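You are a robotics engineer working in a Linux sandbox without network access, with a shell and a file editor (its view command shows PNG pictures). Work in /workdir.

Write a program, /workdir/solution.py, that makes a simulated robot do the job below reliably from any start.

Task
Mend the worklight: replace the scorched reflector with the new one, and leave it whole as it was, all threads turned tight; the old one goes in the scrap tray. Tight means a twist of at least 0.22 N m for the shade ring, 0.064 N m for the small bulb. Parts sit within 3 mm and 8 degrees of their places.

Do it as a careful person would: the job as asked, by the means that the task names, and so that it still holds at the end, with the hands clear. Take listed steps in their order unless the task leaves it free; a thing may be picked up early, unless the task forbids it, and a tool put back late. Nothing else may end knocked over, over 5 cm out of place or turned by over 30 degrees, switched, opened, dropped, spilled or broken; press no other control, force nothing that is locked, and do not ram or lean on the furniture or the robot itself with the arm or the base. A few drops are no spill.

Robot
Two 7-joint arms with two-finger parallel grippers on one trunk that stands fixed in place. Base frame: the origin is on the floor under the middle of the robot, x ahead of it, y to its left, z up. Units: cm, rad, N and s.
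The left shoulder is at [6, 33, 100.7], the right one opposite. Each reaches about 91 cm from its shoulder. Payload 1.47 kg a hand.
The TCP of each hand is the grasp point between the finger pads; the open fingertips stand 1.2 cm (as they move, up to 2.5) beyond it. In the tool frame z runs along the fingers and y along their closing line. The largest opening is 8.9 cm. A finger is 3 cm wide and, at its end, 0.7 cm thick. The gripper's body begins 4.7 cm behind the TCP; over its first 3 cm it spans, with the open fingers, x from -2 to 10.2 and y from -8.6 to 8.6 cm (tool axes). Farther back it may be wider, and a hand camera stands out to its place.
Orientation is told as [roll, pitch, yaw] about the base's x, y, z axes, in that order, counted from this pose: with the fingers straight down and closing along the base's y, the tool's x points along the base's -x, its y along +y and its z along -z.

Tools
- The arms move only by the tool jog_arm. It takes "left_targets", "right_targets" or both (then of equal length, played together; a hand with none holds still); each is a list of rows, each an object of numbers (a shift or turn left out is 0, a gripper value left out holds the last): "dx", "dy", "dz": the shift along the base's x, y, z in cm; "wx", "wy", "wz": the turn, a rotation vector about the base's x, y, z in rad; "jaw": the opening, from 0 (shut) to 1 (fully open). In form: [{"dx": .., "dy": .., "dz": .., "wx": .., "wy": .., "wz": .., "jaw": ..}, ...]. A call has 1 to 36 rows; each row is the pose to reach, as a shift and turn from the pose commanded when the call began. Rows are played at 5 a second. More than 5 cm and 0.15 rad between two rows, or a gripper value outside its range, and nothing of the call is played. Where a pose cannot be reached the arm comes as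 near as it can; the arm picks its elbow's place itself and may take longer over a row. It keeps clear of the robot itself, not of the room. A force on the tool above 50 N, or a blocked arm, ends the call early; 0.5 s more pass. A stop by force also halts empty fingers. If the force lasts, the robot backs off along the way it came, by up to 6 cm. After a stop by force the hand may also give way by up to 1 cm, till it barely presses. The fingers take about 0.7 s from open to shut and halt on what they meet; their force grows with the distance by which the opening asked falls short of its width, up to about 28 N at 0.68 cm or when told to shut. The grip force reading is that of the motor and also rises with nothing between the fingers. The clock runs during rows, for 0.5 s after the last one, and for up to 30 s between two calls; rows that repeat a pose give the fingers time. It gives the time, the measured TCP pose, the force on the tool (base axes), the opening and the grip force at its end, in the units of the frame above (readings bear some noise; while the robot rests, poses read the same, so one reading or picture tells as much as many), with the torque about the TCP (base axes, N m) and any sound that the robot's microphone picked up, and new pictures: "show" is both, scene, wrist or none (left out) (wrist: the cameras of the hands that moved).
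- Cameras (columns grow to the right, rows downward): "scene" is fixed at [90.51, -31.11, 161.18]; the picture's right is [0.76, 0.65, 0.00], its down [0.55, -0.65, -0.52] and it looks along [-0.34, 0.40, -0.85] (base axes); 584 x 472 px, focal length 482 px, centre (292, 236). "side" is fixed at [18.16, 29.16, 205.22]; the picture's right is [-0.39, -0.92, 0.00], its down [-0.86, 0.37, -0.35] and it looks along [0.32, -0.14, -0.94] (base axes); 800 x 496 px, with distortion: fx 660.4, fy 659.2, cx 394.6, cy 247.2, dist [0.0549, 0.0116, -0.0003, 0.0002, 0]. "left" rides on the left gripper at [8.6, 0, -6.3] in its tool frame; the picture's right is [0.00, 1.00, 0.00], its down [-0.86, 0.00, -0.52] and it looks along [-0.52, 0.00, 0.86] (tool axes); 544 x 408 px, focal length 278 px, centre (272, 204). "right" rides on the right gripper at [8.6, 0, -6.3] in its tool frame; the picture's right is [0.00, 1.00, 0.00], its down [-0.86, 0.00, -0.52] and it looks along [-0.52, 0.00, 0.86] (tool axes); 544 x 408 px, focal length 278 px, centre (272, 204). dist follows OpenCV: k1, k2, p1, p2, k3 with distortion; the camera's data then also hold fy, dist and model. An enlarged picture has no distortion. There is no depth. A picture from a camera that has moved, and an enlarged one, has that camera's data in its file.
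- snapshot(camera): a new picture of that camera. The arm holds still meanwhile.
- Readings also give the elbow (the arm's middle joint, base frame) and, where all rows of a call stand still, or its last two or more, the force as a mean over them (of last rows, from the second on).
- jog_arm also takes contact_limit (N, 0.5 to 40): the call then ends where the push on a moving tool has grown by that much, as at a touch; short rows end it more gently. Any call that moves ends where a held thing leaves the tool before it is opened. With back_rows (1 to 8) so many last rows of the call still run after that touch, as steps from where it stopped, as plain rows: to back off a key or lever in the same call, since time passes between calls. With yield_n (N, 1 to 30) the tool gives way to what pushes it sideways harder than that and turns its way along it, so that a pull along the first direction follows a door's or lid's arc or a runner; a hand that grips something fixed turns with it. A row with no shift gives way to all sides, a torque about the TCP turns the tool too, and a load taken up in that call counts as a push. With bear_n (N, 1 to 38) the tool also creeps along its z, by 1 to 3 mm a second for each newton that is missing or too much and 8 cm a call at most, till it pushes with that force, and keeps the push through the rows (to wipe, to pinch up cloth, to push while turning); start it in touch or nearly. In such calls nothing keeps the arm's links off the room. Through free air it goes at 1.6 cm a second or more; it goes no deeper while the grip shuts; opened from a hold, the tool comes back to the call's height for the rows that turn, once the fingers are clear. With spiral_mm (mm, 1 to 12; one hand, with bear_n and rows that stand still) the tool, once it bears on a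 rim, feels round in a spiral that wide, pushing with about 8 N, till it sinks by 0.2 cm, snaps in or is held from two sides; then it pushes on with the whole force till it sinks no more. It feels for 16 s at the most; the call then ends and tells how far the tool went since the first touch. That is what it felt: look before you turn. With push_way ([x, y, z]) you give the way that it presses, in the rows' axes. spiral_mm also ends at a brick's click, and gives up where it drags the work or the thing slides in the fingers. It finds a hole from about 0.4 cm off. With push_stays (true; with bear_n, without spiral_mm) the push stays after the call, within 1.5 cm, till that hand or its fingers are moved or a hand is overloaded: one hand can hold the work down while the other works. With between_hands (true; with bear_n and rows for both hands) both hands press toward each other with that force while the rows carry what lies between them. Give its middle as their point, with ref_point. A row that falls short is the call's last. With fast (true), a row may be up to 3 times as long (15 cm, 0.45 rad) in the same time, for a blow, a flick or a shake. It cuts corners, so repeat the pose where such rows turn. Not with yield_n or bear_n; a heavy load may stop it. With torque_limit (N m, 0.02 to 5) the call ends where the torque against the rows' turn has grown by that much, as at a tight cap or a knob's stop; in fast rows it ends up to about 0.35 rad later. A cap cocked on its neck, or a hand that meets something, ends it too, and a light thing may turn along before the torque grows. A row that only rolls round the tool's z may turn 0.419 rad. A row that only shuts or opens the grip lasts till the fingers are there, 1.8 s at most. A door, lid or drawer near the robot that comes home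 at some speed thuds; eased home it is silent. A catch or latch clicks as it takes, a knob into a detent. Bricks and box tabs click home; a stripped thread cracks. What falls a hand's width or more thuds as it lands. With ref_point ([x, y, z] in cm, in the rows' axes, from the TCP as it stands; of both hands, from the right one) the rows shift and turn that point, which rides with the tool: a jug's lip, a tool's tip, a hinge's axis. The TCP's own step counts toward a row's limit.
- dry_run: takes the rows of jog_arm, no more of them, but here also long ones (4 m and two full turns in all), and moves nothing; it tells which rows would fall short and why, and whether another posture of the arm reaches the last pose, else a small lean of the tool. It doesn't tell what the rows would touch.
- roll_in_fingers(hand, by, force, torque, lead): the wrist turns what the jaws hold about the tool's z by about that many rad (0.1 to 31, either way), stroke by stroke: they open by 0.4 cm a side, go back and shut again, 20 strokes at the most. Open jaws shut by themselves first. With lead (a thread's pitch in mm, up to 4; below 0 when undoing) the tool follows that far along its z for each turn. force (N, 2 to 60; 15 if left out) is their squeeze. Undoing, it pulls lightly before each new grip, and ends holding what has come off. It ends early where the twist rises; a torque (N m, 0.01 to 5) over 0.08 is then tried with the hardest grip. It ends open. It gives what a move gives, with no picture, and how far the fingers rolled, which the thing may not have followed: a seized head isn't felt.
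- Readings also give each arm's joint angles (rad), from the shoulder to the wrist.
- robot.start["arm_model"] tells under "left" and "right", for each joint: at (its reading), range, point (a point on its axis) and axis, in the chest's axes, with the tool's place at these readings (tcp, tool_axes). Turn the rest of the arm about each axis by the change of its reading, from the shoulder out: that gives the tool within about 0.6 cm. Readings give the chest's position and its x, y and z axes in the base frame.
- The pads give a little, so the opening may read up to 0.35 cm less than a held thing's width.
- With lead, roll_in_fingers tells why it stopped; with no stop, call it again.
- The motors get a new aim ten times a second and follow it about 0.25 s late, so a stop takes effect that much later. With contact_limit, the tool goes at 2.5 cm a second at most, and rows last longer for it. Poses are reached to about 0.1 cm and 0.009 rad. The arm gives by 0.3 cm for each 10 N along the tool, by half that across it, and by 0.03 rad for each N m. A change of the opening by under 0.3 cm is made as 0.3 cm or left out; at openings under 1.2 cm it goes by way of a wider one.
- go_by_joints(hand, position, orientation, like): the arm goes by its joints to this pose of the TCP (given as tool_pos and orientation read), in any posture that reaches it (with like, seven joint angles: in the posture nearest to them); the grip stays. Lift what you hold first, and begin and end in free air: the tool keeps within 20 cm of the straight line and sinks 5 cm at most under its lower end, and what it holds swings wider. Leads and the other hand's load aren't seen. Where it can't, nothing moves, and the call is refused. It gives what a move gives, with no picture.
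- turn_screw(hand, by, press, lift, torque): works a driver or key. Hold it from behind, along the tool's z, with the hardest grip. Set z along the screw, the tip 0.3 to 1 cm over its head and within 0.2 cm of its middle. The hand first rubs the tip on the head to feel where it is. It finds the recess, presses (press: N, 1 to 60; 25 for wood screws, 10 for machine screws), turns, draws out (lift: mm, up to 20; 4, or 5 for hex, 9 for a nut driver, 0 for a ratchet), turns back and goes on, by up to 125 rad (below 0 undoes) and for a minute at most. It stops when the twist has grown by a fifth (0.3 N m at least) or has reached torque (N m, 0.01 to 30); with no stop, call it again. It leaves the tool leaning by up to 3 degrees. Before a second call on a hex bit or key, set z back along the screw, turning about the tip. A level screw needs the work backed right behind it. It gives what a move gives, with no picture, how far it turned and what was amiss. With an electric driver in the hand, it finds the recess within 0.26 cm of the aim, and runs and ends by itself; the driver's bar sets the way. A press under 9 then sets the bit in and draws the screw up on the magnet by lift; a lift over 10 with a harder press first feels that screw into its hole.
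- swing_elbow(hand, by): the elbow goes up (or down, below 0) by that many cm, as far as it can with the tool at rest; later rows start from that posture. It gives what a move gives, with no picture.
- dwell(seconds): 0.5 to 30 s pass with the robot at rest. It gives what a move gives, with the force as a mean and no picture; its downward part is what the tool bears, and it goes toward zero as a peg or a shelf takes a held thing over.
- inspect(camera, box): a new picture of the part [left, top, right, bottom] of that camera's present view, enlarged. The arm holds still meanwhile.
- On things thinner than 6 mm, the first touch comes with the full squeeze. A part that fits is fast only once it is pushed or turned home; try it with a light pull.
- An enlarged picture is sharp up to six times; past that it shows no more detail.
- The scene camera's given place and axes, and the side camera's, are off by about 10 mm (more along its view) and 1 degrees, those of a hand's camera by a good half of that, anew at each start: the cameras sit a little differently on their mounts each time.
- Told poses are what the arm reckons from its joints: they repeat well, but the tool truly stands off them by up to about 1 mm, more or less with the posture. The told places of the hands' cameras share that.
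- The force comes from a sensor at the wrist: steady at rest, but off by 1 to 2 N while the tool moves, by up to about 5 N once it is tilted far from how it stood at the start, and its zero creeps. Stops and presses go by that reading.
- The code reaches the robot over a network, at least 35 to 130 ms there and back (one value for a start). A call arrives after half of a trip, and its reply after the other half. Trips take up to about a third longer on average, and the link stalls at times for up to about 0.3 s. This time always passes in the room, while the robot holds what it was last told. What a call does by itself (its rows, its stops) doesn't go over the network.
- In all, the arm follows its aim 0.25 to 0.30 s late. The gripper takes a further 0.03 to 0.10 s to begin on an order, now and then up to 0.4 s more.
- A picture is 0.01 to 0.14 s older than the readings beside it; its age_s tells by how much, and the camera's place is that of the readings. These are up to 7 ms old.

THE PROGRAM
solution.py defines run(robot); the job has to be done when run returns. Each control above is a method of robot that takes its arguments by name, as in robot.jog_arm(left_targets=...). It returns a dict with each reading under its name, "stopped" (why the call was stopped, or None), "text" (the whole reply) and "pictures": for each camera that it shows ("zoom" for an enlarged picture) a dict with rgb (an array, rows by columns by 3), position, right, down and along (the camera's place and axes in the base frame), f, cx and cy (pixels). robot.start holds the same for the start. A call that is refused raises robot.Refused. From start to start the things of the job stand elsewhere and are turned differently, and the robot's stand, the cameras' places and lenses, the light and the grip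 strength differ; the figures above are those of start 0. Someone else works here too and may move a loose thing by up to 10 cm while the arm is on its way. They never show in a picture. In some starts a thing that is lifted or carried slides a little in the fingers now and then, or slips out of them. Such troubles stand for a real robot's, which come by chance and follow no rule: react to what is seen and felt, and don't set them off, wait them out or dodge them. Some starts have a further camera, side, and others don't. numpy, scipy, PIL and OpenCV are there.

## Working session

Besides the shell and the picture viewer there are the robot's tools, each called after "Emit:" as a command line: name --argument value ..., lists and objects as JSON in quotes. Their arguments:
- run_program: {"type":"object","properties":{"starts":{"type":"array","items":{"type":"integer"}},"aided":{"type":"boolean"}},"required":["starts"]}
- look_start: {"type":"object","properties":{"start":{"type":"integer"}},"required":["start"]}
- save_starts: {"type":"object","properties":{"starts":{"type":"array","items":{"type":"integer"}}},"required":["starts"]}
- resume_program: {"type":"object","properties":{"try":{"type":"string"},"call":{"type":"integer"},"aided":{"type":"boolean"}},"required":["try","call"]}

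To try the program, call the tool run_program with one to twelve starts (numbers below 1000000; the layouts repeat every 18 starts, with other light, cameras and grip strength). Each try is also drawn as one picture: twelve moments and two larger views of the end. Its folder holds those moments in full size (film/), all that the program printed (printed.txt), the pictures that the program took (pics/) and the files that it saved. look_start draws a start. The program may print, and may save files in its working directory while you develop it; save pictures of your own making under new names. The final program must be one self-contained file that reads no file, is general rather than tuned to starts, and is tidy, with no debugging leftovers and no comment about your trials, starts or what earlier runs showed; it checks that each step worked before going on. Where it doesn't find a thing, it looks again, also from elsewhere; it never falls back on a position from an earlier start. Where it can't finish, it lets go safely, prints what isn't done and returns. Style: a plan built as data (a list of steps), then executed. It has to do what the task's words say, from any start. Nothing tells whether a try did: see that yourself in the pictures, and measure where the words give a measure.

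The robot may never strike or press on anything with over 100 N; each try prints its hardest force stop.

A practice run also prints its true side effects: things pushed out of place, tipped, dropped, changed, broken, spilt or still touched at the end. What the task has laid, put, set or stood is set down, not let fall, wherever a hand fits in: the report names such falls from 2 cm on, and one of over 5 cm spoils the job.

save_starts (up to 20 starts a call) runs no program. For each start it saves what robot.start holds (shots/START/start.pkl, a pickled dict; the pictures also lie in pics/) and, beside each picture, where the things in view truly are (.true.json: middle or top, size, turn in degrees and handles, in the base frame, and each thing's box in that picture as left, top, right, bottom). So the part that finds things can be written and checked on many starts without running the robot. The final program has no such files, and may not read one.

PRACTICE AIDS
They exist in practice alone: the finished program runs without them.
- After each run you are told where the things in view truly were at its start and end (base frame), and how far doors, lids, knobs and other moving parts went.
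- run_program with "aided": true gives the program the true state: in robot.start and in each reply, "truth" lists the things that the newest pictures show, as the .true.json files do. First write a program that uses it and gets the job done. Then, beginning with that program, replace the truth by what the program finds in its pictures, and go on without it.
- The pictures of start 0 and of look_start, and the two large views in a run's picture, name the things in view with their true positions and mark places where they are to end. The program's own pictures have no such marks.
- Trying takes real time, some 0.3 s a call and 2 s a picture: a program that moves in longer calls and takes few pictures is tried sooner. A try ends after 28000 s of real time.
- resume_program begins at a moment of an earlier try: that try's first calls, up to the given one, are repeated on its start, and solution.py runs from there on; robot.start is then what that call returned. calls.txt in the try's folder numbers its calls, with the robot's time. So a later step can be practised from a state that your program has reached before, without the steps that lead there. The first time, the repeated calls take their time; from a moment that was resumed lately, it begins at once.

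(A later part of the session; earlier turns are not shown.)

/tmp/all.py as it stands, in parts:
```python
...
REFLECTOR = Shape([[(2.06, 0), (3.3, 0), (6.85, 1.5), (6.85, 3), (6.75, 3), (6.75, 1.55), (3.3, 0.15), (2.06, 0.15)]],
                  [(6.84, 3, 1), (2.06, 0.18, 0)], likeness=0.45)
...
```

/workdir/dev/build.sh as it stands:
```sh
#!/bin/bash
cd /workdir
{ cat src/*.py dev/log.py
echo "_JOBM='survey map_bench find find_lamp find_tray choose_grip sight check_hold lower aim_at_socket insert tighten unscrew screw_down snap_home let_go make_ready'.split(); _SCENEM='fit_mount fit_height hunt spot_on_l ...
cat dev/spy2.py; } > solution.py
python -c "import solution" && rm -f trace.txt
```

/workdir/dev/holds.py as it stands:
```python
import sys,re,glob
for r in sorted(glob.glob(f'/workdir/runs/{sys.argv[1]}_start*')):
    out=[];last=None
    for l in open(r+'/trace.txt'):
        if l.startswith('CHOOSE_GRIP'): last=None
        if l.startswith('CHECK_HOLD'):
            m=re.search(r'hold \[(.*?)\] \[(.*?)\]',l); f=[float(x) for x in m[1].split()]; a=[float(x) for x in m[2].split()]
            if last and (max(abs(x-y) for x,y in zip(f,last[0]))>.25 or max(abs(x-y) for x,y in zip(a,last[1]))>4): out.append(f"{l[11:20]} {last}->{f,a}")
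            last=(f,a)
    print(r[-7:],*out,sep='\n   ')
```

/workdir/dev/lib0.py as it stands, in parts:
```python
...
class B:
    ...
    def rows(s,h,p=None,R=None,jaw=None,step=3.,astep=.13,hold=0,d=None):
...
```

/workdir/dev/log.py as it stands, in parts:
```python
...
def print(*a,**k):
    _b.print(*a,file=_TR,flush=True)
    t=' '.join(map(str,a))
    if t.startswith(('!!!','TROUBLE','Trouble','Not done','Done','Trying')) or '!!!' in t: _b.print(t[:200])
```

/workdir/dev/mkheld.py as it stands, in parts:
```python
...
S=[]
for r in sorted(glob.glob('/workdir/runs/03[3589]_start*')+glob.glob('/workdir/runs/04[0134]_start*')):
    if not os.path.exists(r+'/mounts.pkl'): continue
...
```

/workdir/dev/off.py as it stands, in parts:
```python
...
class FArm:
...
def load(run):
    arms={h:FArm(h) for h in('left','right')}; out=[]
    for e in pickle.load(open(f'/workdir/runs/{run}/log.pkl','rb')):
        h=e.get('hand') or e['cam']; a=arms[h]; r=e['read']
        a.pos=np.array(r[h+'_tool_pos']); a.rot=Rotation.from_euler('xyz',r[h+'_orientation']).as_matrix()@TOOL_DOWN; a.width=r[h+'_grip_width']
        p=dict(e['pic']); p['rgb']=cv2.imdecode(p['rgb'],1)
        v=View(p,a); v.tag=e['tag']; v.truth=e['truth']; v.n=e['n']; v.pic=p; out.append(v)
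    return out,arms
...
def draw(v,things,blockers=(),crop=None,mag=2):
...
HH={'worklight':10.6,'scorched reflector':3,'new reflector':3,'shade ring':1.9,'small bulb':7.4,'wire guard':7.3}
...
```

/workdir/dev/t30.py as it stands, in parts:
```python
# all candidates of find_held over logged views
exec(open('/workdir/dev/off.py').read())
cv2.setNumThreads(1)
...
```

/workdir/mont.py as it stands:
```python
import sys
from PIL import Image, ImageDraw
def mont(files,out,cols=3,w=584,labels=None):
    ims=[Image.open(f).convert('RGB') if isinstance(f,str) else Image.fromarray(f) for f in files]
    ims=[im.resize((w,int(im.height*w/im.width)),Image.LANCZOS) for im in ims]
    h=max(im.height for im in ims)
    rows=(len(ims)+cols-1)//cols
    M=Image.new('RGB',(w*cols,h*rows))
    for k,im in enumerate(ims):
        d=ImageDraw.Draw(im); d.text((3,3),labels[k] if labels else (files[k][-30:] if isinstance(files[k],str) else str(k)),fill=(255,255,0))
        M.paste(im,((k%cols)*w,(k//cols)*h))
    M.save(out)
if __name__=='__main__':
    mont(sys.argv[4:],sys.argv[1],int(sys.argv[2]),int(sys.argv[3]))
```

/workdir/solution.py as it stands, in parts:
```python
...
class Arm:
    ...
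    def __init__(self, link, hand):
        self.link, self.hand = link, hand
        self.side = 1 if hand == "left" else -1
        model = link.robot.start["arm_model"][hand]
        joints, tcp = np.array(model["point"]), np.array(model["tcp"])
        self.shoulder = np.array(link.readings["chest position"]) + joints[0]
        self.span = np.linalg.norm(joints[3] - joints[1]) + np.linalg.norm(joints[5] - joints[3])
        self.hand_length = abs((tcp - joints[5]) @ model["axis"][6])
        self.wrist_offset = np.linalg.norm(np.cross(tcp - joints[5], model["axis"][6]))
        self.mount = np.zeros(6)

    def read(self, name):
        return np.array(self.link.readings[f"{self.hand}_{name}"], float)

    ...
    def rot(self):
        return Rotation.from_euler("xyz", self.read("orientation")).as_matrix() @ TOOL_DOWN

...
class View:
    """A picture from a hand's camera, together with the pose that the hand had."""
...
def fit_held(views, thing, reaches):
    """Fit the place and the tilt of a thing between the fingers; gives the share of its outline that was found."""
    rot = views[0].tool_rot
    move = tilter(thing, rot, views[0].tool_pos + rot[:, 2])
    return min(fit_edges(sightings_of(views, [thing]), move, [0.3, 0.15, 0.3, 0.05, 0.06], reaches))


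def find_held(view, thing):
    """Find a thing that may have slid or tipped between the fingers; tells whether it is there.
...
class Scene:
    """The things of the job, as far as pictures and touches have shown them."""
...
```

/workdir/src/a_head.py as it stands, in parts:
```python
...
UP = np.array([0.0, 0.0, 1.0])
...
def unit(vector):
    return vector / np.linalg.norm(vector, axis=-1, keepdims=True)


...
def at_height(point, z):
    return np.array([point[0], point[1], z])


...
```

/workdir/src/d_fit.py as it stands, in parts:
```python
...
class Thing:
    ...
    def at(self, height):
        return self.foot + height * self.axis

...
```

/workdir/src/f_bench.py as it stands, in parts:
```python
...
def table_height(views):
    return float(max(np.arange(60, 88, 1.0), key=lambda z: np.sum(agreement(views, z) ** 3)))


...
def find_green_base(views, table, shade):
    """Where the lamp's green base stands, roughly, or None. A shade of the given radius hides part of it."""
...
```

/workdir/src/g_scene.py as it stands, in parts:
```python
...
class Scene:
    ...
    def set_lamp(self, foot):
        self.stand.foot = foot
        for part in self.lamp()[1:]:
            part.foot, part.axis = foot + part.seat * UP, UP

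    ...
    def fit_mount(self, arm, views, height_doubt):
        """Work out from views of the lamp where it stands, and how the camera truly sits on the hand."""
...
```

```bash
cd /workdir && dev/build.sh && cat dev/off.py
```

```text
"""offline helpers: load the source parts and logged pictures"""
import pickle,glob,sys,os
sys.path.insert(0,'/workdir')
from mont import mont
for _f in sorted(glob.glob('/workdir/src/*.py')): exec(compile(open(_f).read(),_f,'exec'))
np.set_printoptions(precision=3,suppress=True,linewidth=160)
class FArm:
    def __init__(s,h): s.hand=h; s.mount=np.zeros(6); s.side=1 if h=='left' else -1
def load(run):
    arms={h:FArm(h) for h in('left','right')}; out=[]
    for e in pickle.load(open(f'/workdir/runs/{run}/log.pkl','rb')):
        h=e.get('hand') or e['cam']; a=arms[h]; r=e['read']
        a.pos=np.array(r[h+'_tool_pos']); a.rot=Rotation.from_euler('xyz',r[h+'_orientation']).as_matrix()@TOOL_DOWN; a.width=r[h+'_grip_width']
        p=dict(e['pic']); p['rgb']=cv2.imdecode(p['rgb'],1)
        v=View(p,a); v.tag=e['tag']; v.truth=e['truth']; v.n=e['n']; v.pic=p; out.append(v)
    return out,arms
def u8(a): return np.clip(a,0,255).astype(np.uint8)
def draw(v,things,blockers=(),crop=None,mag=2):
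    im=cv2.resize(u8(v.rgb),None,fx=mag,fy=mag,interpolation=cv2.INTER_CUBIC); allp=[]
    for t in things:
        P,N,C=t.outline(v,[o for o in (*things,*blockers) if o is not t]); ok=v.shows(P)
        px=v.project(P); allp.append(px)
        for p,o in zip(px,ok): cv2.circle(im,tuple(np.rint(((p+.5)*mag-.5)*8).astype(int)),8,(0,255,0) if o else (255,0,255),-1,cv2.LINE_AA,3)
    if crop:
        a=np.concatenate(allp); c=(a.min(0)+a.max(0))/2*mag; h=(a.max(0)-a.min(0)).max()/2*mag*crop
        M=np.array([[1,0,h-c[0]],[0,1,h-c[1]]]); im=cv2.warpAffine(im,M,(int(2*h),int(2*h)))
    return im
def truths(V):
    T={}
    for v in V: T.update(v.truth)
    return T
def calib(views,arm,things,blockers=(),verbose=False):
    home=[t.foot.copy() for t in things]; seen=[]
    for v in views:
        for t,h in zip(things,home): t.foot=h.copy()
        best=(-9,None)
        for dz in(-1.6,-.8,0,.8,1.6):
            sh=level_shifts(2.5,.25)+dz*UP; sc=search(v,things,sh,.16,blockers)
            if sc.max()>best[0]: best=(sc.max(),sh[sc.argmax()])
        shifter(things,np.eye(3))(best[1])
        sup=fit_edges(sightings_of([v],things,blockers),shifter(things,np.eye(3)),[.5]*3,[.4,.25,.15])
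        seen.append(things[0].foot-home[0])
        if verbose: print('   ',round(best[0],2),seen[-1],np.array(sup))
    A=np.vstack([np.hstack([np.eye(3)[:,:2],-v.tool_rot]) for v in views]); x=np.linalg.lstsq(A,np.concatenate(seen),rcond=None)[0]
    for t,h in zip(things,home): t.foot=h+[x[0],x[1],0]
    m0=arm.mount+np.r_[x[2:],0,0,0]; mv=shifter(things,np.eye(3)[:2])
    def ap(val):
        mv(val[:2]); arm.mount=m0+val[2:]
    ap(np.zeros(8))
    return fit_edges(sightings_of(views,things,blockers),ap,[.5]*5+[.012]*3,[.3,.2,.12,.1])
SH={'worklight':'STAND','scorched reflector':'REFLECTOR','new reflector':'REFLECTOR','shade ring':'RING','small bulb':'BULB','wire guard':'GUARD'}
HH={'worklight':10.6,'scorched reflector':3,'new reflector':3,'shade ring':1.9,'small bulb':7.4,'wire guard':7.3}
def tthing(T,n): return Thing(n,globals()[SH[n]],np.array(T[n]['centre'])-UP*HH[n]/2)
def loadcal(run):
    V,arms=load(run); T={}
    for v in V: T={**T,**v.truth}; v.T=T
    for h,a in arms.items():
        W=[v for v in V if v.arm is a and (v.tag.startswith('cal') or v.tag=='') and v.focal<280][:3]
        if os.path.exists(f'/workdir/runs/{run}/mounts.pkl'): a.mount=pickle.load(open(f'/workdir/runs/{run}/mounts.pkl','rb'))[h]; continue
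        if not W: continue
        r,g=tthing(W[-1].T,'scorched reflector'),tthing(W[-1].T,'wire guard'); z=r.foot[:2].copy()
        r.foot[2]=80.4; g.foot[2]=81.75
        r.shape=REFLECTOR; g.shape=GUARD
        calib(W,a,[r,g]); a.off=r.foot[:2]-z
    return V,arms
def mkview(e):
    a=FArm(e['hand']); a.pos,a.rot,a.width,a.mount=e['pos'],e['rot'],e['w'],e['mount']
    p=dict(e['pic']); p['rgb']=cv2.imdecode(p['rgb'],1); return View(p,a)
def mkscene(e):
    sc=Scene(); T=e['T']; sc.set_lamp(tthing(T,'worklight').foot)
    for p in sc.parts:
        t=T.get(p.name)
        if not t: p.place='unknown'; continue
        p.foot=tthing(T,p.name).foot
        p.place='unknown' if t['tilt']>8 else 'table' if p.foot[2]<72.8 else 'lamp' if level_gap(p.foot,sc.stand.foot)<.5 and p.foot[2]<72+p.entry+.3 else 'unknown'
    return sc
```

Emit:
run_program --starts '[303,302,304,309]' --aided true

```text
start 303: the program ran to its end; ended at 859 s after 327 calls; force stops 0; side effects: none; picture: runs/047_start303/film.png
truly, at the start (base frame, cm): worklight middle [64.1, -14.4, 77.3], turned -105.0 degrees; new reflector middle [55.3, 22.5, 73.5], turned 150.0 degrees; shade ring middle [64.1, -14.4, 81.5], turned -105.0 degrees; small bulb middle [64.1, -14.4, 84.3], turned -105.0 degrees; wire guard middle [64.1, -14.4, 85.4], turned -105.0 degrees; scorched reflector middle [64.1, -14.4, 81.9], turned -105.0 degrees; scrap tray top [61.0, -36.8, 72.4], turned -80.0 degrees
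truly, at the end (base frame, cm): worklight middle [64.1, -14.4, 77.3], turned -107.0 degrees; new reflector middle [64.1, -14.3, 81.9], turned 87.0 degrees; shade ring middle [64.1, -14.4, 81.5], turned 60.0 degrees; small bulb middle [64.1, -14.4, 84.3], turned 141.0 degrees; wire guard middle [64.1, -14.4, 85.4], turned -114.0 degrees; scorched reflector middle [61.1, -36.5, 73.9], turned -149.0 degrees; scrap tray top [61.0, -36.8, 72.4], turned -80.0 degrees; scrap tray middle [61.0, -36.8, 73.7], turned -80.0 degrees; extension cord middle [53.2, 48.2, 67.3]; plug cover middle [73.3, 42.0, 73.1], turned 48.0 degrees; lead plug middle [73.3, 42.0, 72.4], turned 48.0 degrees; black lamp plug middle [78.5, -45.9, 72.7], turned -150.0 degrees; white plug middle [81.3, 39.1, 75.0], turned -5.0 degrees; three-way socket block middle [73.7, 32.3, 73.0], turned -171.0 degrees; lamp cord middle [83.3, -67.6, 72.3]; outlet switch middle [86.9, -40.2, 75.9], turned to -12.0 degrees (shut -12.0, open 12.0)
truly, parts that move: outlet switch turns from -12 (shut) to 12 (open) degrees: -12 at the start, -12 to -12 on the way, -12 at the end; lamp switch turns from -12 (shut) to 12 (open) degrees: -12 at the start, -12 to -12 on the way, -12 at the end; pliers handle turns from 0 (shut) to 36 (open) degrees: 0 at the start, 0 to 0 on the way, 0 at the end; left box flap turns from 0 (shut) to 204 (open) degrees: 204 at the start, 204 to 204 on the way, 204 at the end
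Done: the worklight is whole again, and the scorched reflector is in the tray.

start 302: the program ran to its end; ended at 877 s after 347 calls; force stops 0; side effects: none; picture: runs/047_start302/film.png
truly, at the start (base frame, cm): worklight middle [54.1, 15.4, 77.3], turned -100.0 degrees; new reflector middle [59.2, 37.3, 73.5], turned 2.0 degrees; shade ring middle [54.1, 15.4, 81.5], turned -100.0 degrees; small bulb middle [54.1, 15.4, 84.3], turned -100.0 degrees; wire guard middle [54.1, 15.4, 85.4], turned -100.0 degrees; scorched reflector middle [54.1, 15.4, 81.9], turned -100.0 degrees; scrap tray top [62.8, -24.7, 72.4], turned -85.0 degrees
truly, at the end (base frame, cm): worklight middle [54.0, 15.4, 77.3], turned -104.0 degrees; new reflector middle [54.0, 15.5, 81.9], turned -22.0 degrees; shade ring middle [54.0, 15.4, 81.5], turned -138.0 degrees; small bulb middle [54.0, 15.4, 84.3], turned -122.0 degrees; wire guard middle [54.0, 15.4, 85.4], turned -98.0 degrees; scorched reflector middle [62.6, -24.4, 73.9], turned -125.0 degrees; scrap tray top [62.8, -24.7, 72.4], turned -85.0 degrees; insulating tape roll middle [71.4, 72.1, 81.4], turned -70.0 degrees; glass cup middle [76.6, 68.9, 83.9], turned -90.0 degrees; black screwdriver middle [66.6, 77.0, 81.4], turned 95.0 degrees; plug cover middle [73.3, 52.0, 73.1], turned 48.0 degrees; lead plug middle [73.3, 52.0, 72.4], turned 48.0 degrees; white plug middle [78.7, 52.0, 76.1], turned 172.0 degrees; extension cord middle [53.2, 58.2, 67.3]; three-way socket block middle [73.7, 42.3, 73.0], turned -171.0 degrees; left box flap middle [84.7, 59.8, 79.0], turned to 204.0 degrees (shut 0.0, open 204.0)
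truly, parts that move: lamp switch turns from -12 (shut) to 12 (open) degrees: -12 at the start, -12 to -12 on the way, -12 at the end; pliers handle turns from 0 (shut) to 36 (open) degrees: 0 at the start, 0 to 0 on the way, 0 at the end; outlet switch turns from -12 (shut) to 12 (open) degrees: -12 at the start, -12 to -12 on the way, -12 at the end; right box flap turns from 0 (shut) to 212 (open) degrees: 212 at the start, 212 to 212 on the way, 212 at the end; left box flap turns from 0 (shut) to 204 (open) degrees: 204 at the start, 204 to 204 on the way, 204 at the end
Trouble: the new reflector is no longer where it was.
Done: the worklight is whole again, and the scorched reflector is in the tray.

start 304: the program ran to its end; ended at 803 s after 323 calls; force stops 0; side effects: none; picture: runs/047_start304/film.png
truly, at the start (base frame, cm): worklight middle [58.6, 9.6, 77.3], turned -60.0 degrees; new reflector middle [58.5, 30.7, 73.5], turned -18.0 degrees; shade ring middle [58.6, 9.6, 81.5], turned -60.0 degrees; small bulb middle [58.6, 9.6, 84.3], turned -60.0 degrees; wire guard middle [58.6, 9.6, 85.4], turned -60.0 degrees; scorched reflector middle [58.6, 9.6, 81.9], turned -60.0 degrees; scrap tray top [63.1, -23.0, 72.4], turned -91.0 degrees; scrap tray middle [63.1, -23.0, 73.7], turned -91.0 degrees
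truly, at the end (base frame, cm): worklight middle [58.6, 9.6, 77.3], turned -64.0 degrees; new reflector middle [58.6, 9.7, 81.9], turned -45.0 degrees; shade ring middle [58.6, 9.6, 81.5], turned -69.0 degrees; small bulb middle [58.6, 9.6, 84.3], turned 116.0 degrees; wire guard middle [58.6, 9.6, 85.4], turned -68.0 degrees; scorched reflector middle [63.0, -22.9, 73.9], turned -13.0 degrees; scrap tray top [63.1, -23.0, 72.4], turned -91.0 degrees; pliers handle middle [69.7, 64.4, 81.0], turned to 0.0 degrees (shut 0.0, open 36.0); steel pliers middle [70.2, 63.2, 80.9], turned -90.0 degrees; insulating tape roll middle [76.4, 67.1, 81.4], turned -70.0 degrees; black screwdriver middle [71.6, 72.0, 81.4], turned 95.0 degrees; glass cup middle [81.6, 63.9, 83.9], turned -90.0 degrees; extension cord middle [58.2, 53.2, 67.3]; plug cover middle [78.3, 47.0, 73.1], turned 48.0 degrees; lead plug middle [78.3, 47.0, 72.4], turned 48.0 degrees; white plug middle [83.7, 47.0, 76.1], turned 172.0 degrees
truly, parts that move: pliers handle turns from 0 (shut) to 36 (open) degrees: 0 at the start, 0 to 0 on the way, 0 at the end; outlet switch turns from -12 (shut) to 12 (open) degrees: -12 at the start, -12 to -12 on the way, -12 at the end
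Done: the worklight is whole again, and the scorched reflector is in the tray.

start 309: the program ran to its end; ended at 850 s after 335 calls; force stops 0; side effects: none; picture: runs/047_start309/film.png
truly, at the start (base frame, cm): worklight middle [65.5, 10.0, 77.3], turned -108.0 degrees; new reflector middle [67.1, 44.5, 73.5], turned -174.0 degrees; shade ring middle [65.5, 10.0, 81.5], turned -108.0 degrees; small bulb middle [65.5, 10.0, 84.3], turned -108.0 degrees; wire guard middle [65.5, 10.0, 85.4], turned -108.0 degrees; scorched reflector middle [65.5, 10.0, 81.9], turned -108.0 degrees; scrap tray top [73.0, -17.0, 72.4], turned -87.0 degrees
truly, at the end (base frame, cm): worklight middle [65.6, 10.0, 77.3], turned -108.0 degrees; new reflector middle [65.6, 10.0, 81.9], turned 153.0 degrees; shade ring middle [65.6, 10.0, 81.5], turned -129.0 degrees; small bulb middle [65.6, 10.0, 84.3], turned -109.0 degrees; wire guard middle [65.6, 10.0, 85.4], turned -109.0 degrees; scorched reflector middle [72.7, -16.8, 73.9], turned -167.0 degrees; scrap tray top [73.0, -17.0, 72.4], turned -87.0 degrees; pliers handle middle [74.7, 74.4, 81.0], turned to 0.0 degrees (shut 0.0, open 36.0); steel pliers middle [75.2, 73.2, 80.9], turned -90.0 degrees; extension cord middle [63.2, 63.2, 67.3]; insulating tape roll middle [81.4, 77.1, 81.4], turned -70.0 degrees; plug cover middle [83.3, 57.0, 73.1], turned 48.0 degrees; lead plug middle [83.3, 57.0, 72.4], turned 48.0 degrees; three-way socket block middle [83.7, 47.3, 73.0], turned -171.0 degrees; glass cup middle [86.6, 73.9, 83.9], turned -90.0 degrees; black screwdriver middle [76.6, 82.0, 81.4], turned 95.0 degrees
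truly, parts that move: pliers handle turns from 0 (shut) to 36 (open) degrees: 0 at the start, 0 to 0 on the way, 0 at the end; right box flap turns from 0 (shut) to 212 (open) degrees: 212 at the start, 212 to 212 on the way, 212 at the end; outlet switch turns from -12 (shut) to 12 (open) degrees: -12 at the start, -12 to -12 on the way, -12 at the end
Done: the worklight is whole again, and the scorched reflector is in the tray.
```

```bash
cd /workdir && cat src/*.py > solution.py && grep -n "CHECK_HOLD\|LOWER" runs/047_start303/trace.txt | head -20 && cat > dev/t32.py <<'E'
exec(open('/workdir/dev/off.py').read())
import json
from PIL import Image
def replay(run,ref,h):
    V,arms=load(ref); M=pickle.load(open(f'/workdir/runs/{ref}/mounts.pkl','rb'))
    v0=[v for v in V if v.arm.hand==h and v.focal<300][0]
    loc=(v0.told_eye-v0.tool_pos)@v0.tool_rot; ax=v0.told_axes@v0.tool_rot
    def view(n,w,rot=None,pos=None):
        j=json.load(open(f'/workdir/runs/{run}/pics/{n}.json')); j['rgb']=np.array(Image.open(f'/workdir/runs/{run}/pics/{n}.png').convert('RGB'))
        a=FArm(h); a.mount=M[h]; A=np.array([j['right'],j['down'],j['along']]); R=A.T@ax; U,_,W=np.linalg.svd(R); a.rot=U@W
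        a.pos=np.array(j['position'])-a.rot@loc; a.width=w
        return View(j,a)
    return view
if __name__=='__main__':
    view=replay('046_start303','047_start303','right')
    part=Scene().bulb; ims=[]; hold=None
    for a,b in [(105,106),(112,113),(122,123),(132,133),(143,144),(153,154),(163,164)]:
        v=view(f'{a}_right',4.3); z=view(f'{b}_zoom',4.3)
        if hold is None: hold=(np.array([0,0,5.55]),np.array([0,0,-1.]))
        part.foot=v.tool_pos+v.tool_rot@hold[0]; part.axis=v.tool_rot@hold[1]
        ok=find_held(v,part); f1=(part.foot-v.tool_pos)@v.tool_rot
        s=fit_held([v,z],part,[.2,.12,.1])
        hold=((part.foot-v.tool_pos)@v.tool_rot,part.axis@v.tool_rot)
        print(a,ok,f1,hold[0],hold[1],round(s,2),v.tool_pos)
        ims.append(cv2.resize(draw(z,[part],mag=1),(408,306)))
    ims.append(ims[0]*0)
    cv2.imwrite('/tmp/m.png',np.vstack([np.hstack(ims[:4]),np.hstack(ims[4:])])[...,::-1])
E
python dev/t32.py
```

```text
48:CHECK_HOLD wire guar@[ 64.13 -14.14  89.46] hand err[0.02 0.18 0.08] tilt 0/0  hold [-0.12 -0.03  4.62] [-0.47  0.49] 
51:CHECK_HOLD wire guar@[64.11  7.17 75.06] hand err[-0.    0.09  0.08] tilt 0/0  hold [0.06 0.   4.59] [-0.14  0.53] 
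58:LOWER wire guar@[64.04  7.01 72.09] hand err[0.03 0.12 0.11] tilt 0/0 -0.0  
81:CHECK_HOLD small bul@[ 64.31 -14.27  84.86] hand err[0.09 0.17 0.03] tilt 1/0  hold [-0.25  0.03  5.49] [-0.04  0.82] 
85:CHECK_HOLD small bul@[ 72.81 -56.4   75.18] hand err[-0.05  0.1  -0.06] tilt 5/5  hold [-0.17 -0.56  5.36] [-0.03  9.6 ] 
90:LOWER small bul@[ 73.02 -56.97  71.71] hand err[-0.06 -0.08 -0.31] tilt 0/4 -0.38  
112:CHECK_HOLD shade rin@[ 64.26 -14.23  84.85] hand err[0.16 0.17 0.1 ] tilt 0/0  hold [-0.29  0.09  2.32] [-0.24  0.7 ] 
116:CHECK_HOLD shade rin@[ 60.08 -57.89  75.05] hand err[-0.02  0.12  0.1 ] tilt 0/0  hold [-0.31 -0.04  2.37] [-0.57  0.5 ] 
124:LOWER shade rin@[ 60.07 -58.03  72.05] hand err[-0.03  0.17 -0.  ] tilt 0/0 -0.04  
141:CHECK_HOLD scorched @[ 64.1  -14.24  83.92] hand err[0.1  0.06 0.12] tilt 0/0  hold [0.05 6.55 3.89] [-0.48  0.27] 
144:CHECK_HOLD scorched @[ 61.   -36.47  76.94] hand err[-0.01  0.03  0.14] tilt 0/0  hold [0.01 6.56 3.91] [-0.78  0.38] 
149:LOWER scorched @[ 61.1  -36.51  72.49] hand err[ 0.1  -0.01  0.09] tilt 0/0 -0.0  
170:CHECK_HOLD new refle@[55.37 22.79 75.02] hand err[0.08 0.1  0.12] tilt 1/1  hold [0.01 6.7  3.94] [0.5  0.15] 
175:CHECK_HOLD new refle@[ 64.04 -14.14  83.91] hand err[0.03 0.05 0.11] tilt 0/0  hold [0.02 6.52 3.98] [-0.2   0.83] 
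180:LOWER new refle@[ 64.08 -14.22  82.27] hand err[0.08 0.09 0.07] tilt 0/1 1.78  
202:CHECK_HOLD shade rin@[ 60.17 -57.97  75.05] hand err[-0.03  0.14  0.1 ] tilt 0/0  hold [ 0.06 -0.1   2.32] [-0.02  0.13] 
207:CHECK_HOLD shade rin@[ 64.11 -14.22  84.82] hand err[0.   0.28 0.07] tilt 0/0  hold [-0.04 -0.02  2.35] [-0.06  0.28] 
212:LOWER shade rin@[ 64.2  -14.24  82.47] hand err[0.   0.25 0.02] tilt 0/0 0.93  
251:CHECK_HOLD small bul@[ 72.77 -56.54  75.04] hand err[-0.1   0.08  0.01] tilt 1/0  hold [-0.05 -0.07  5.45] [0.45 0.29] 
256:CHECK_HOLD small bul@[ 64.16 -14.25  84.88] hand err[0.03 0.2  0.05] tilt 1/1  hold [-0.05 -0.02  5.39] [-0.8   0.29] 
105 True [-0.28  -0.348  5.112] [-0.275 -0.373  5.082] [ 0.004  0.063 -0.998] 0.61 [ 63.969 -14.184  90.385]
112 True [-0.311 -0.378  5.08 ] [-0.309 -0.375  5.042] [ 0.016  0.063 -0.998] 0.72 [ 61.465 -59.571  81.451]
122 True [-0.307 -0.382  5.066] [-0.302 -0.384  5.048] [ 0.015  0.064 -0.998] 0.74 [ 61.2   -59.489  81.133]
132 True [-0.301 -0.388  5.065] [-0.297 -0.4    5.082] [ 0.013  0.066 -0.998] 0.76 [ 61.106 -59.42   81.088]
143 True [-0.239 -0.382  4.973] [-0.255 -0.386  4.985] [ 0.012  0.066 -0.998] 0.57 [ 72.965 -56.94   81.044]
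153 True [-0.221 -0.382  4.949] [-0.243 -0.379  4.96 ] [ 0.014  0.066 -0.998] 0.6 [53.031 -4.969 80.949]
163 True [-0.335 -0.639  5.028] [-0.316 -0.675  5.011] [ 0.017  0.118 -0.993] 0.68 [54.593  7.782 80.993]
```

```bash
cd /workdir && cat > dev/t33.py <<'E'
__name__='x'
exec(open('/workdir/dev/t32.py').read())
view=replay('046_start303','047_start303','right')
for n in ['089','093','098','105','112','122','132','143','153','163','172']:
    v=view(n+'_right',4.3); print(n,v.tool_pos,'UP in tool',UP@v.tool_rot)
V,arms=load('047_start303')
print(pickle.load(open('/workdir/runs/047_start303/mounts.pkl','rb')))
for v in V:
    if 'bulb' in v.tag and v.focal<300: print(v.n,v.tag,v.tool_pos,UP@v.tool_rot,v.told_eye)
E
python dev/t33.py
```

```text
089 [ 64.178 -14.164  92.307] UP in tool [ 0.001  0.001 -1.   ]
093 [ 64.185 -14.202  86.106] UP in tool [-0.     0.001 -1.   ]
098 [ 64.082 -14.25   87.131] UP in tool [-0.008 -0.013 -1.   ]
105 [ 63.969 -14.184  90.385] UP in tool [-0.001  0.002 -1.   ]
112 [ 61.465 -59.571  81.451] UP in tool [-0.086  0.042 -0.995]
122 [ 61.2   -59.489  81.133] UP in tool [-0.052  0.056 -0.997]
132 [ 61.106 -59.42   81.088] UP in tool [-0.039  0.077 -0.996]
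143 [ 72.965 -56.94   81.044] UP in tool [-0.025  0.066 -0.998]
153 [53.031 -4.969 80.949] UP in tool [-0.022  0.078 -0.997]
163 [54.593  7.782 80.993] UP in tool [-0.025  0.107 -0.994]
172 [54.125  7.084 83.752] UP in tool [ 0.02   0.123 -0.992]
{'right': array([ 0.44 , -0.317, -0.803,  0.002,  0.001,  0.001]), 'left': array([ 0.279, -0.175, -0.974, -0.001,  0.001, -0.004])}
69 sight:small bulb [ 64.07 -14.12  92.3 ] [ 0.005  0.002 -1.   ] [70.62 -8.49 98.66]
72 sight:small bulb [ 64.19 -14.41  86.11] [-0.005  0.004 -1.   ] [70.71 -8.62 92.32]
77 unscrew:small bulb [ 64.12 -14.33  87.  ] [-0.012  0.004 -1.   ] [ 56.06 -17.42  93.2 ]
83 check_hold:small bulb [ 64.07 -14.36  90.35] [-0.    -0.003 -1.   ] [ 55.91 -16.93  96.65]
88 check_hold:small bulb [ 73.19 -56.8   80.54] [ 0.     0.005 -1.   ] [ 80.94 -52.92  86.83]
96 sight:small bulb [ 73.14 -56.94  83.71] [-0.004  0.093 -0.996] [ 80.69 -52.54  89.98]
233 sight:small bulb [ 72.99 -56.48  83.68] [ 0.003  0.    -1.   ] [ 80.74 -52.65  89.99]
236 sight:small bulb [ 72.96 -56.47  77.5 ] [ 0.004  0.    -1.   ] [ 80.67 -52.57  83.79]
242 check_hold:small bulb [ 72.86 -56.55  80.49] [-0.005  0.003 -1.   ] [ 80.64 -52.67  86.72]
246 aim_at_socket:small bulb [62.7  -9.58 90.28] [ 0.005  0.002 -1.   ] [ 65.13 -17.71  96.58]
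249 check_hold:small bulb [ 64.14 -14.27  90.27] [ 0.006  0.    -1.   ] [ 66.51 -22.43  96.53]
263 screw_down:small bulb [ 64.09 -14.27  86.4 ] [ 0.005 -0.002 -1.   ] [ 64.08 -22.8   92.72]
292 sight:small bulb [ 64.13 -14.24  92.39] [ 0.004  0.002 -1.   ] [ 72.74 -13.64  98.71]
```

View /tmp/m.png

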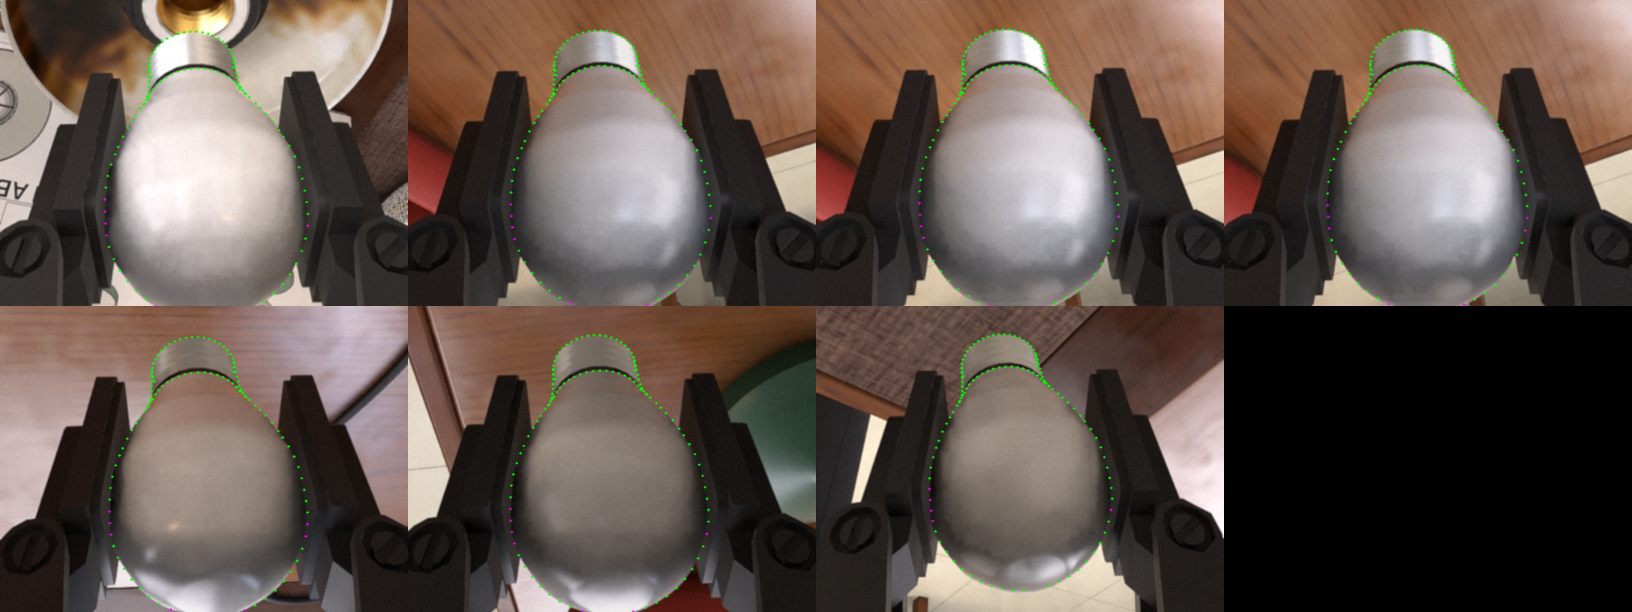

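```bash
cd /workdir && grep -n "FIT_MOUNT\|SURVEY" runs/047_start303/trace.txt; sed -n 1,40p runs/047_start303/trace.txt | cut -c1-160 | tail -16; cat > dev/t34.py <<'E'
__name__='x'
exec(open('/workdir/dev/t32.py').read())
vr=replay('046_start303','047_start303','right'); vl=replay('046_start303','047_start303','left')
class A:
    def __init__(s,h): s.hand=h; s.mount=np.zeros(6)
R,L=A('right'),A('left')
def mk(n,w):
    v=(vr if 'right' in n or 'zoom' in n else vl)(n,w); v.arm=R if 'right' in n or 'zoom' in n else L; return v
ov=[mk(n,8.9) for n in ['007_left','009_left','011_left','016_right','019_right','021_right']]
foot=find_green_base(ov,table_height(ov),REFLECTOR.radius); print(foot)
sc=Scene(); sc.set_lamp(foot)
fv=[mk(n,8.9) for n in ['028_left','031_left','033_left']]; nv=[mk(n,8.9) for n in ['042_right','044_right','047_right']]
sc.fit_mount(L,fv,2.0); print(L.mount,sc.stand.foot)
sc.fit_mount(R,nv,1.0); print(R.mount,sc.stand.foot)
sc.set_lamp(at_height(sc.stand.foot,72.08))
sc.fit_mount(L,fv,.01); sc.fit_mount(R,nv,.01); print(L.mount,R.mount,sc.stand.foot)
part=sc.bulb
for d0 in (5.55,5.3,5.8):
  hold=(np.array([0,0,d0]),np.array([0,0,-1.]))
  for a,b in [(105,106),(112,113),(122,123)]:
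    v=mk(f'{a}_right',4.3); z=mk(f'{b}_zoom',4.3)
    part.foot=v.tool_pos+v.tool_rot@hold[0]; part.axis=v.tool_rot@hold[1]
    ok=find_held(v,part); f1=(part.foot-v.tool_pos)@v.tool_rot
    s=fit_held([v,z],part,[.2,.12,.1])
    hold=((part.foot-v.tool_pos)@v.tool_rot,part.axis@v.tool_rot)
    print(a,ok,f1,hold[0],hold[1],round(s,2))
E
python dev/t34.py
```

```text
14:SURVEY worklight@[ 64.  -14.5  72. ]  err[-0.1 -0.1  0. ] tilt 0/0   cpu3
19:FIT_MOUNT worklight@[ 64.26 -14.51  71.27]  err[ 0.16 -0.11 -0.73] tilt 0/0 ???  left [ 0.28 -0.16 -0.13] [-0.07  0.07 -0.22] cpu3
27:FIT_MOUNT worklight@[ 64.12 -14.3   71.3 ]  err[ 0.02  0.1  -0.7 ] tilt 0/0 ???  right [ 0.44 -0.32 -0.01] [0.13 0.14 0.02] 
30:FIT_MOUNT worklight@[ 64.13 -14.41  72.09]  err[ 0.03 -0.01  0.09] tilt 0/0  left [ 0.28 -0.18 -0.97] [-0.07  0.08 -0.37] cpu3
31:FIT_MOUNT worklight@[ 64.12 -14.3   72.09]  err[0.02 0.1  0.09] tilt 0/0  right [ 0.44 -0.32 -0.8 ] [0.16 0.14 0.05] 
   #33 jog_ r t71 [64.26, -14.49, 93.27] [0.006, -0.002, -2.798] F [0.5, -0.2, 0.3] T -0.01 w 8.88 j7 0.077  
   #35 jog_ r t75 [64.19, -14.42, 93.26] [-0.004, -0.002, 1.396] F [0.3, 0.0, -0.1] T -0.01 w 8.88 j7 2.066  
FIT_MOUNT worklight@[ 64.12 -14.3   71.3 ]  err[ 0.02  0.1  -0.7 ] tilt 0/0 ???  right [ 0.44 -0.32 -0.01] [0.13 0.14 0.02] 
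   #37 jog_ r t82 [64.18, -14.4, 92.87] [0.0, 0.005, -2.83] F [0.5, -0.1, 0.2] T -0.02 w 0.0 j7 0.108  
   #38 jog_ r t85 [64.2, -14.38, 91.45] [0.0, 0.004, -2.831] F [0.0, 0.0, 0.5] T -0.01 w 0.0 j7 0.113 {'contact_limit': 2} ['stopped in row 14 (right hand): the
FIT_MOUNT worklight@[ 64.13 -14.41  72.09]  err[ 0.03 -0.01  0.09] tilt 0/0  left [ 0.28 -0.18 -0.97] [-0.07  0.08 -0.37] cpu3
FIT_MOUNT worklight@[ 64.12 -14.3   72.09]  err[0.02 0.1  0.09] tilt 0/0  right [ 0.44 -0.32 -0.8 ] [0.16 0.14 0.05] 
   #39 jog_ r t92 [64.18, -14.35, 93.93] [0.0, 0.005, -2.833] F [0.4, 0.1, 0.6] T -0.01 w 0.0 j7 0.108  
HUNT new refle@[55.31 22.7  72.09] table err[0.01 0.2  0.09] tilt 0/0 1.0  cpu13
MAP_BENCH   [ 61.5  -36.5   72.09] 10 true ([61.0, -36.8, 73.7], -80.0) cpu17
CHOOSE_GRIP wire guar@[ 64.12 -14.3   81.84] lamp err[0.02 0.1  0.06] tilt 0/0  right [0.  0.  4.6] [ 0.  0. -1.] 
   #40 jog_ r t113 [64.11, -14.35, 93.42] [-0.002, 0.0, 1.852] F [0.3, -0.1, 0.0] T 0.0 w 7.03 j7 1.623  
SIGHT wire guar@[ 64.14 -14.28  81.84] lamp err[0.04 0.12 0.06] tilt 0/0   
   #42 jog_ r t114 [64.17, -14.23, 93.43] [-0.002, 0.0, 1.853] F [0.3, 0.0, 0.0] T -0.01 w 7.03 j7 1.621  
   #43 jog_ r t118 [64.09, -14.28, 86.38] [-0.002, 0.0, 1.853] F [0.2, 0.0, 0.3] T -0.01 w 7.03 j7 1.623 {'contact_limit': 4} 
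SIGHT wire guar@[ 64.11 -14.23  81.84] lamp err[0.01 0.17 0.06] tilt 0/0   
[ 64.  -14.5  72. ]
[ 0.242 -0.2   -0.174 -0.003  0.002 -0.003] [ 64.236 -14.507  71.272]
[ 0.447 -0.309 -0.002  0.001  0.001 -0.   ] [ 64.124 -14.301  71.276]
[ 0.238 -0.223 -1.003 -0.004  0.002 -0.005] [ 0.444 -0.304 -0.808  0.001  0.001 -0.   ] [ 64.127 -14.298  72.08 ]
105 True [-0.951 -0.331  6.367] [-0.868 -0.303  6.211] [-0.086  0.064 -0.994] 0.51
112 True [-0.911 -0.294  6.129] [-0.932 -0.287  6.093] [-0.048  0.06  -0.997] 0.58
122 True [-0.911 -0.316  6.08 ] [-0.867 -0.344  5.999] [-0.039  0.077 -0.996] 0.64
105 True [-0.274 -0.321  5.071] [-0.275 -0.353  5.074] [ 0.006  0.063 -0.998] 0.59
112 True [-0.307 -0.356  5.072] [-0.305 -0.354  5.033] [ 0.017  0.063 -0.998] 0.72
122 True [-0.303 -0.362  5.059] [-0.298 -0.363  5.041] [ 0.015  0.063 -0.998] 0.73
105 True [-1.076 -0.312  6.324] [-0.964 -0.282  6.232] [-0.053  0.061 -0.997] 0.5
112 True [-0.929 -0.289  6.11 ] [-0.934 -0.286  6.081] [-0.043  0.06  -0.997] 0.57
122 True [-0.905 -0.316  6.06 ] [-0.865 -0.342  5.99 ] [-0.037  0.077 -0.996] 0.63
```

```bash
cd /workdir && cat dev/t30.py dev/t31.py; nproc; ls runs | cut -d_ -f1 | uniq -c | tail -16; for r in 038 039 040 041 043 044 045 047; do python dev/holds.py $r | grep -v "^tart\|^start" | cut -c1-140; done | head -90
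```

```text
# all candidates of find_held over logged views
exec(open('/workdir/dev/off.py').read())
cv2.setNumThreads(1)
def cands(view, thing):
    rot = view.tool_rot; pivot=view.tool_pos + rot[:, 2]
    move = tilter(thing, rot, pivot); h=(pivot-thing.foot)@thing.axis; home=thing.at(h)
    slides = np.array([(x, y, z) for x in np.arange(-1.6, 1.7, 0.2) for y in (-0.2, 0, 0.2) for z in np.arange(-0.9, 3.1, 0.3)])
    guesses = []
    for sway in (-0.12, 0, 0.12):
        for tip in np.arange(-0.4, 0.41, 0.1):
            move(np.array([0, 0, 0, sway, tip]))
            scores = search(view, [thing], slides @ rot.T, 0.15)
            guesses.append((scores.max() - 0.25 * np.hypot(sway, tip), [*slides[scores.argmax()], sway, tip]))
    fits = []
    for guess in [np.zeros(5)] + [guess for _, guess in sorted(guesses)[-7:]]:
        move(np.array(guess))
        fits.append((fit_held([view], thing, [0.35, 0.25, 0.2, 0.12]), thing.foot, thing.axis,(thing.at(h)-home)@rot))
    return fits
for kind in sys.argv[1:]:
    out=[]
    for s in pickle.load(open(f'/tmp/held_{kind}.pkl','rb')):
        if s['run']=='044_start206' and s['n']>305: continue
        v=mkview(s['views'][0]); sc=Scene(); p=next(q for q in sc.parts if q.name==s['name'])
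        f,a=s['before'] or s['after']; a=np.r_[a/100,-np.sqrt(1-np.sum((a/100)**2))]
        if s['before'] is None and not p.aside: f=np.array([0,0,p.grip]); a=-UP
        p.foot,p.axis=v.tool_pos+v.tool_rot@f,v.tool_rot@a
        out.append((s['run'],s['n'],[(sup,d,(ft+ax*HH[p.name]/2-s['t']['centre'])@v.tool_rot,np.degrees(np.arccos(ax[2]))-s['t']['tilt']) for sup,ft,ax,d in cands(v,p)]))
    pickle.dump(out,open(f'/tmp/cands_{kind}.pkl','wb'))
import pickle,sys,numpy as np
np.set_printoptions(precision=2,suppress=True)
for kind in sys.argv[1:]:
    C=pickle.load(open(f'/tmp/cands_{kind}.pkl','rb'))
    med=np.median([c[2][0][2] for c in C],0)
    for h,k in ((.05,0),(.05,.3)):
        d=[];lo=[]
        for run,n,F in C:
            sc=[f[0]-(i>0)*h-min(k*abs(f[1][0]),.15) for i,f in enumerate(F)]; b=int(np.argmax(sc)); d.append(np.linalg.norm(F[b][2]-med)); lo.append(sc[b])
        d=np.array(d); print(kind,h,k,'min support',np.sort(lo)[:3],[(C[i][0][:3]+C[i][0][9:],C[i][1],float(d[i].round(2))) for i in np.argsort(-d)[:6]])
    for run,n,F in C:
        if (run,n)==('044_start206',301):
            for f in F: print(round(f[0],2),f[1],f[2]-med,round(f[3],1))
2
      1 032
     12 033
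      5 034
     12 035
      1 036
      1 037
     12 038
     11 039
     10 040
      2 041
     12 042
      3 043
      2 044
     12 045
     12 046
      4 047
   scorched  ([-0.92, 6.3, 4.88], [26.07, 13.98])->([0.66, 6.7, 4.78], [-20.22, 1.93])
   new refle ([0.02, 6.62, 3.86], [0.46, -0.0])->([0.01, 6.44, 4.88], [0.64, 1.88])
   small bul ([-0.04, -0.05, 5.4], [1.11, 0.62])->([-0.13, 0.35, 5.25], [0.81, -6.21])
   small bul ([0.04, -0.12, 5.5], [0.72, -0.3])->([-0.05, 0.15, 5.48], [0.96, -0.85])
   new refle ([-0.16, 6.67, 4.01], [0.21, 1.74])->([-0.18, 6.46, 4.68], [-0.07, 5.39])
   new refle ([-0.03, 6.07, 4.94], [0.29, 16.23])->([-0.05, 6.63, 4.29], [-1.81, 1.4])
   wire guar ([0.08, -0.04, 4.48], [-0.69, -0.33])->([0.05, 0.16, 5.58], [0.05, -3.08])
   new refle ([0.04, 6.57, 3.86], [0.13, -0.3])->([0.02, 6.56, 4.12], [0.04, 0.3])
   wire guar ([-1.9, -0.06, 4.59], [38.88, 0.31])->([-2.22, -0.12, 4.8], [36.16, 0.03])
   small bul ([-2.33, -0.03, 5.37], [39.41, -0.89])->([-2.31, 0.25, 5.24], [38.39, -6.2])
   small bul ([0.04, -0.16, 5.41], [0.47, 0.58])->([-0.04, 0.11, 5.45], [0.9, -0.16])
   shade rin ([0.12, -0.02, 2.26], [-0.17, -0.03])->([-0.06, 0.04, 2.2], [31.51, -3.95])
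   small bul ([-0.06, -0.04, 5.51], [0.14, 0.07])->([-0.12, 0.33, 5.32], [0.33, -4.66])
   scorched  ([-0.77, 6.36, 4.06], [30.29, 5.94])->([-0.84, 6.63, 4.2], [29.7, 1.46])
   small bul ([3.13, -0.01, 4.39], [-39.18, -0.91])->([2.85, -0.09, 4.32], [-32.15, 1.91])
   small bul ([2.85, -0.09, 4.32], [-32.15, 1.91])->([-0.42, -0.17, 8.05], [5.94, 2.7])
   small bul ([-0.02, -0.07, 5.48], [1.11, -1.35])->([-0.1, 0.22, 5.46], [1.4, -2.11])
   new refle ([-0.07, 6.67, 3.93], [0.38, 0.02])->([0.01, 6.59, 4.57], [-0.96, 1.23])
   wire guar ([-1.96, 0.01, 4.56], [39.55, -0.87])->([-1.68, -0.02, 4.32], [42.82, 0.19])
   scorched  ([0.28, 6.67, 3.64], [-1.86, -0.54])->([-0.03, 6.69, 3.83], [-0.0, 0.47])
   small bul ([0.05, -0.03, 5.42], [1.12, -0.28])->([-0.28, -0.05, 5.86], [-0.73, 1.07])
   small bul ([-0.42, -0.22, 5.91], [0.53, 3.64])->([-0.75, -0.08, 5.81], [7.86, 1.73])
   small bul ([-0.77, -0.13, 5.73], [8.5, 3.19])->([-0.96, -0.1, 5.68], [12.51, 2.3])
   small bul ([-0.19, 0.06, 5.48], [-0.12, -0.25])->([-0.3, 0.35, 5.3], [-0.15, -6.98])
   small bul ([-0.25, 0.03, 5.49], [-0.04, 0.82])->([-0.17, -0.56, 5.36], [-0.03, 9.6])
   scorched  ([-0.11, 6.41, 4.76], [-0.53, 11.54])->([-0.15, 6.17, 5.05], [0.47, 16.96])
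```

```bash
cd /workdir && sed -i "s#04\[0134\]_start#04[013457]_start#" dev/mkheld.py && time python dev/mkheld.py 2>&1 | tail -3 && cat > dev/t35.py <<'E'
# profile of the support along the line of sight, for held views
exec(open('/workdir/dev/off.py').read())
cv2.setNumThreads(1)
import time
kind=sys.argv[1]; S=pickle.load(open(f'/tmp/held_{kind}.pkl','rb'))[int(sys.argv[2])::int(sys.argv[3])]
out=[]
for s in S:
    if s['run']=='044_start206' and s['n']>305: continue
    v,z=map(mkview,s['views']); sc=Scene(); p=next(q for q in sc.parts if q.name==s['name'])
    f,a=s['after']; a=np.r_[a/100,-np.sqrt(1-np.sum((a/100)**2))]
    foot,axis=v.tool_pos+v.tool_rot@f,v.tool_rot@a; rows=[]
    p.foot,p.axis=foot,axis; ray=unit(p.middle-v.eye)
    for d in (-1.2,-.6,0,.6,1.2):
        p.foot,p.axis=foot+d*ray,axis
        s1=fit_held([v],p,[.35,.25,.2,.12]); e1=(p.at(HH[p.name]/2)-s['t']['centre'])@v.tool_rot
        s2=fit_held([v,z],p,[.2,.12,.1]); e2=(p.at(HH[p.name]/2)-s['t']['centre'])@v.tool_rot
        rows.append((d,s1,e1,s2,e2))
    out.append((s['run'],s['n'],rows))
pickle.dump(out,open(f'/tmp/los_{kind}_{sys.argv[2]}.pkl','wb')); print(len(out))
E
(time python dev/t35.py small 0 2) 2>&1 | grep -v "^$\|user\|sys" & (python dev/t35.py small 1 2); wait
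```

```text
1236
145
real	0m41.114s
146
real	0m14.041s
user	0m1.978s
sys	0m4.128s
```

```bash
cd /workdir && cat > dev/t36.py <<'E'
import pickle,sys,glob,numpy as np
np.set_printoptions(precision=2,suppress=True,linewidth=170)
kind=sys.argv[1]; C=sum((pickle.load(open(f,'rb')) for f in glob.glob(f'/tmp/los_{kind}_*.pkl')),[])
med=np.median([c[2][2][4] for c in C],0); print(len(C),'median err',med)
for name,pick in [('as run',lambda R:2),('best wide',lambda R:int(np.argmax([r[1] for r in R]))),('best both',lambda R:int(np.argmax([r[3] for r in R]))),
                  ('both+h',lambda R:int(np.argmax([r[3]+.03*(r[0]==0) for r in R]))),('sum',lambda R:int(np.argmax([r[1]+r[3] for r in R])))]:
    d=np.array([np.linalg.norm(R[pick(R)][4]-med) for _,_,R in C])
    print(name,np.percentile(d,[50,90,99,100]),[(C[i][0][:3]+C[i][0][9:],C[i][1],float(d[i].round(2))) for i in np.argsort(-d)[:5]])
for k in range(5):
    d=np.array([np.linalg.norm(R[k][4]-med) for _,_,R in C]); gap=np.array([R[2][3]-R[k][3] for _,_,R in C])
    print('start',C[0][2][k][0],'converged',np.mean(d<.35).round(2),'support gap of the wrong ones',np.percentile(gap[d>.5],[0,5,50]) if (d>.5).any() else '')
E
python dev/t36.py small
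```

```text
291 median err [-0.05 -0.   -0.12]
as run [0.11 0.21 0.31 0.7 ] [('044206', 301, 0.7), ('043206', 299, 0.41), ('039116', 293, 0.35), ('045229', 241, 0.3), ('040116', 92, 0.3)]
best wide [0.11 0.22 0.43 1.07] [('047304', 79, 1.07), ('044206', 301, 0.7), ('043206', 299, 0.59), ('043206', 292, 0.42), ('044206', 294, 0.4)]
best both [0.11 0.21 0.31 0.7 ] [('044206', 301, 0.7), ('044206', 294, 0.36), ('039116', 293, 0.35), ('045229', 241, 0.3), ('040116', 92, 0.3)]
both+h [0.11 0.21 0.31 0.7 ] [('044206', 301, 0.7), ('043206', 299, 0.41), ('039116', 293, 0.35), ('045229', 241, 0.3), ('040116', 92, 0.3)]
sum [0.11 0.22 0.35 0.7 ] [('044206', 301, 0.7), ('044206', 294, 0.4), ('043206', 292, 0.38), ('039116', 293, 0.35), ('045229', 241, 0.3)]
start -1.2 converged 0.07 support gap of the wrong ones [0.01 0.08 0.17]
start -0.6 converged 0.99 support gap of the wrong ones [0.09 0.09 0.09]
start 0 converged 0.99 support gap of the wrong ones [0. 0. 0.]
start 0.6 converged 0.99 support gap of the wrong ones [0.01 0.01 0.01]
start 1.2 converged 0.32 support gap of the wrong ones [-0.01  0.08  0.14]
```

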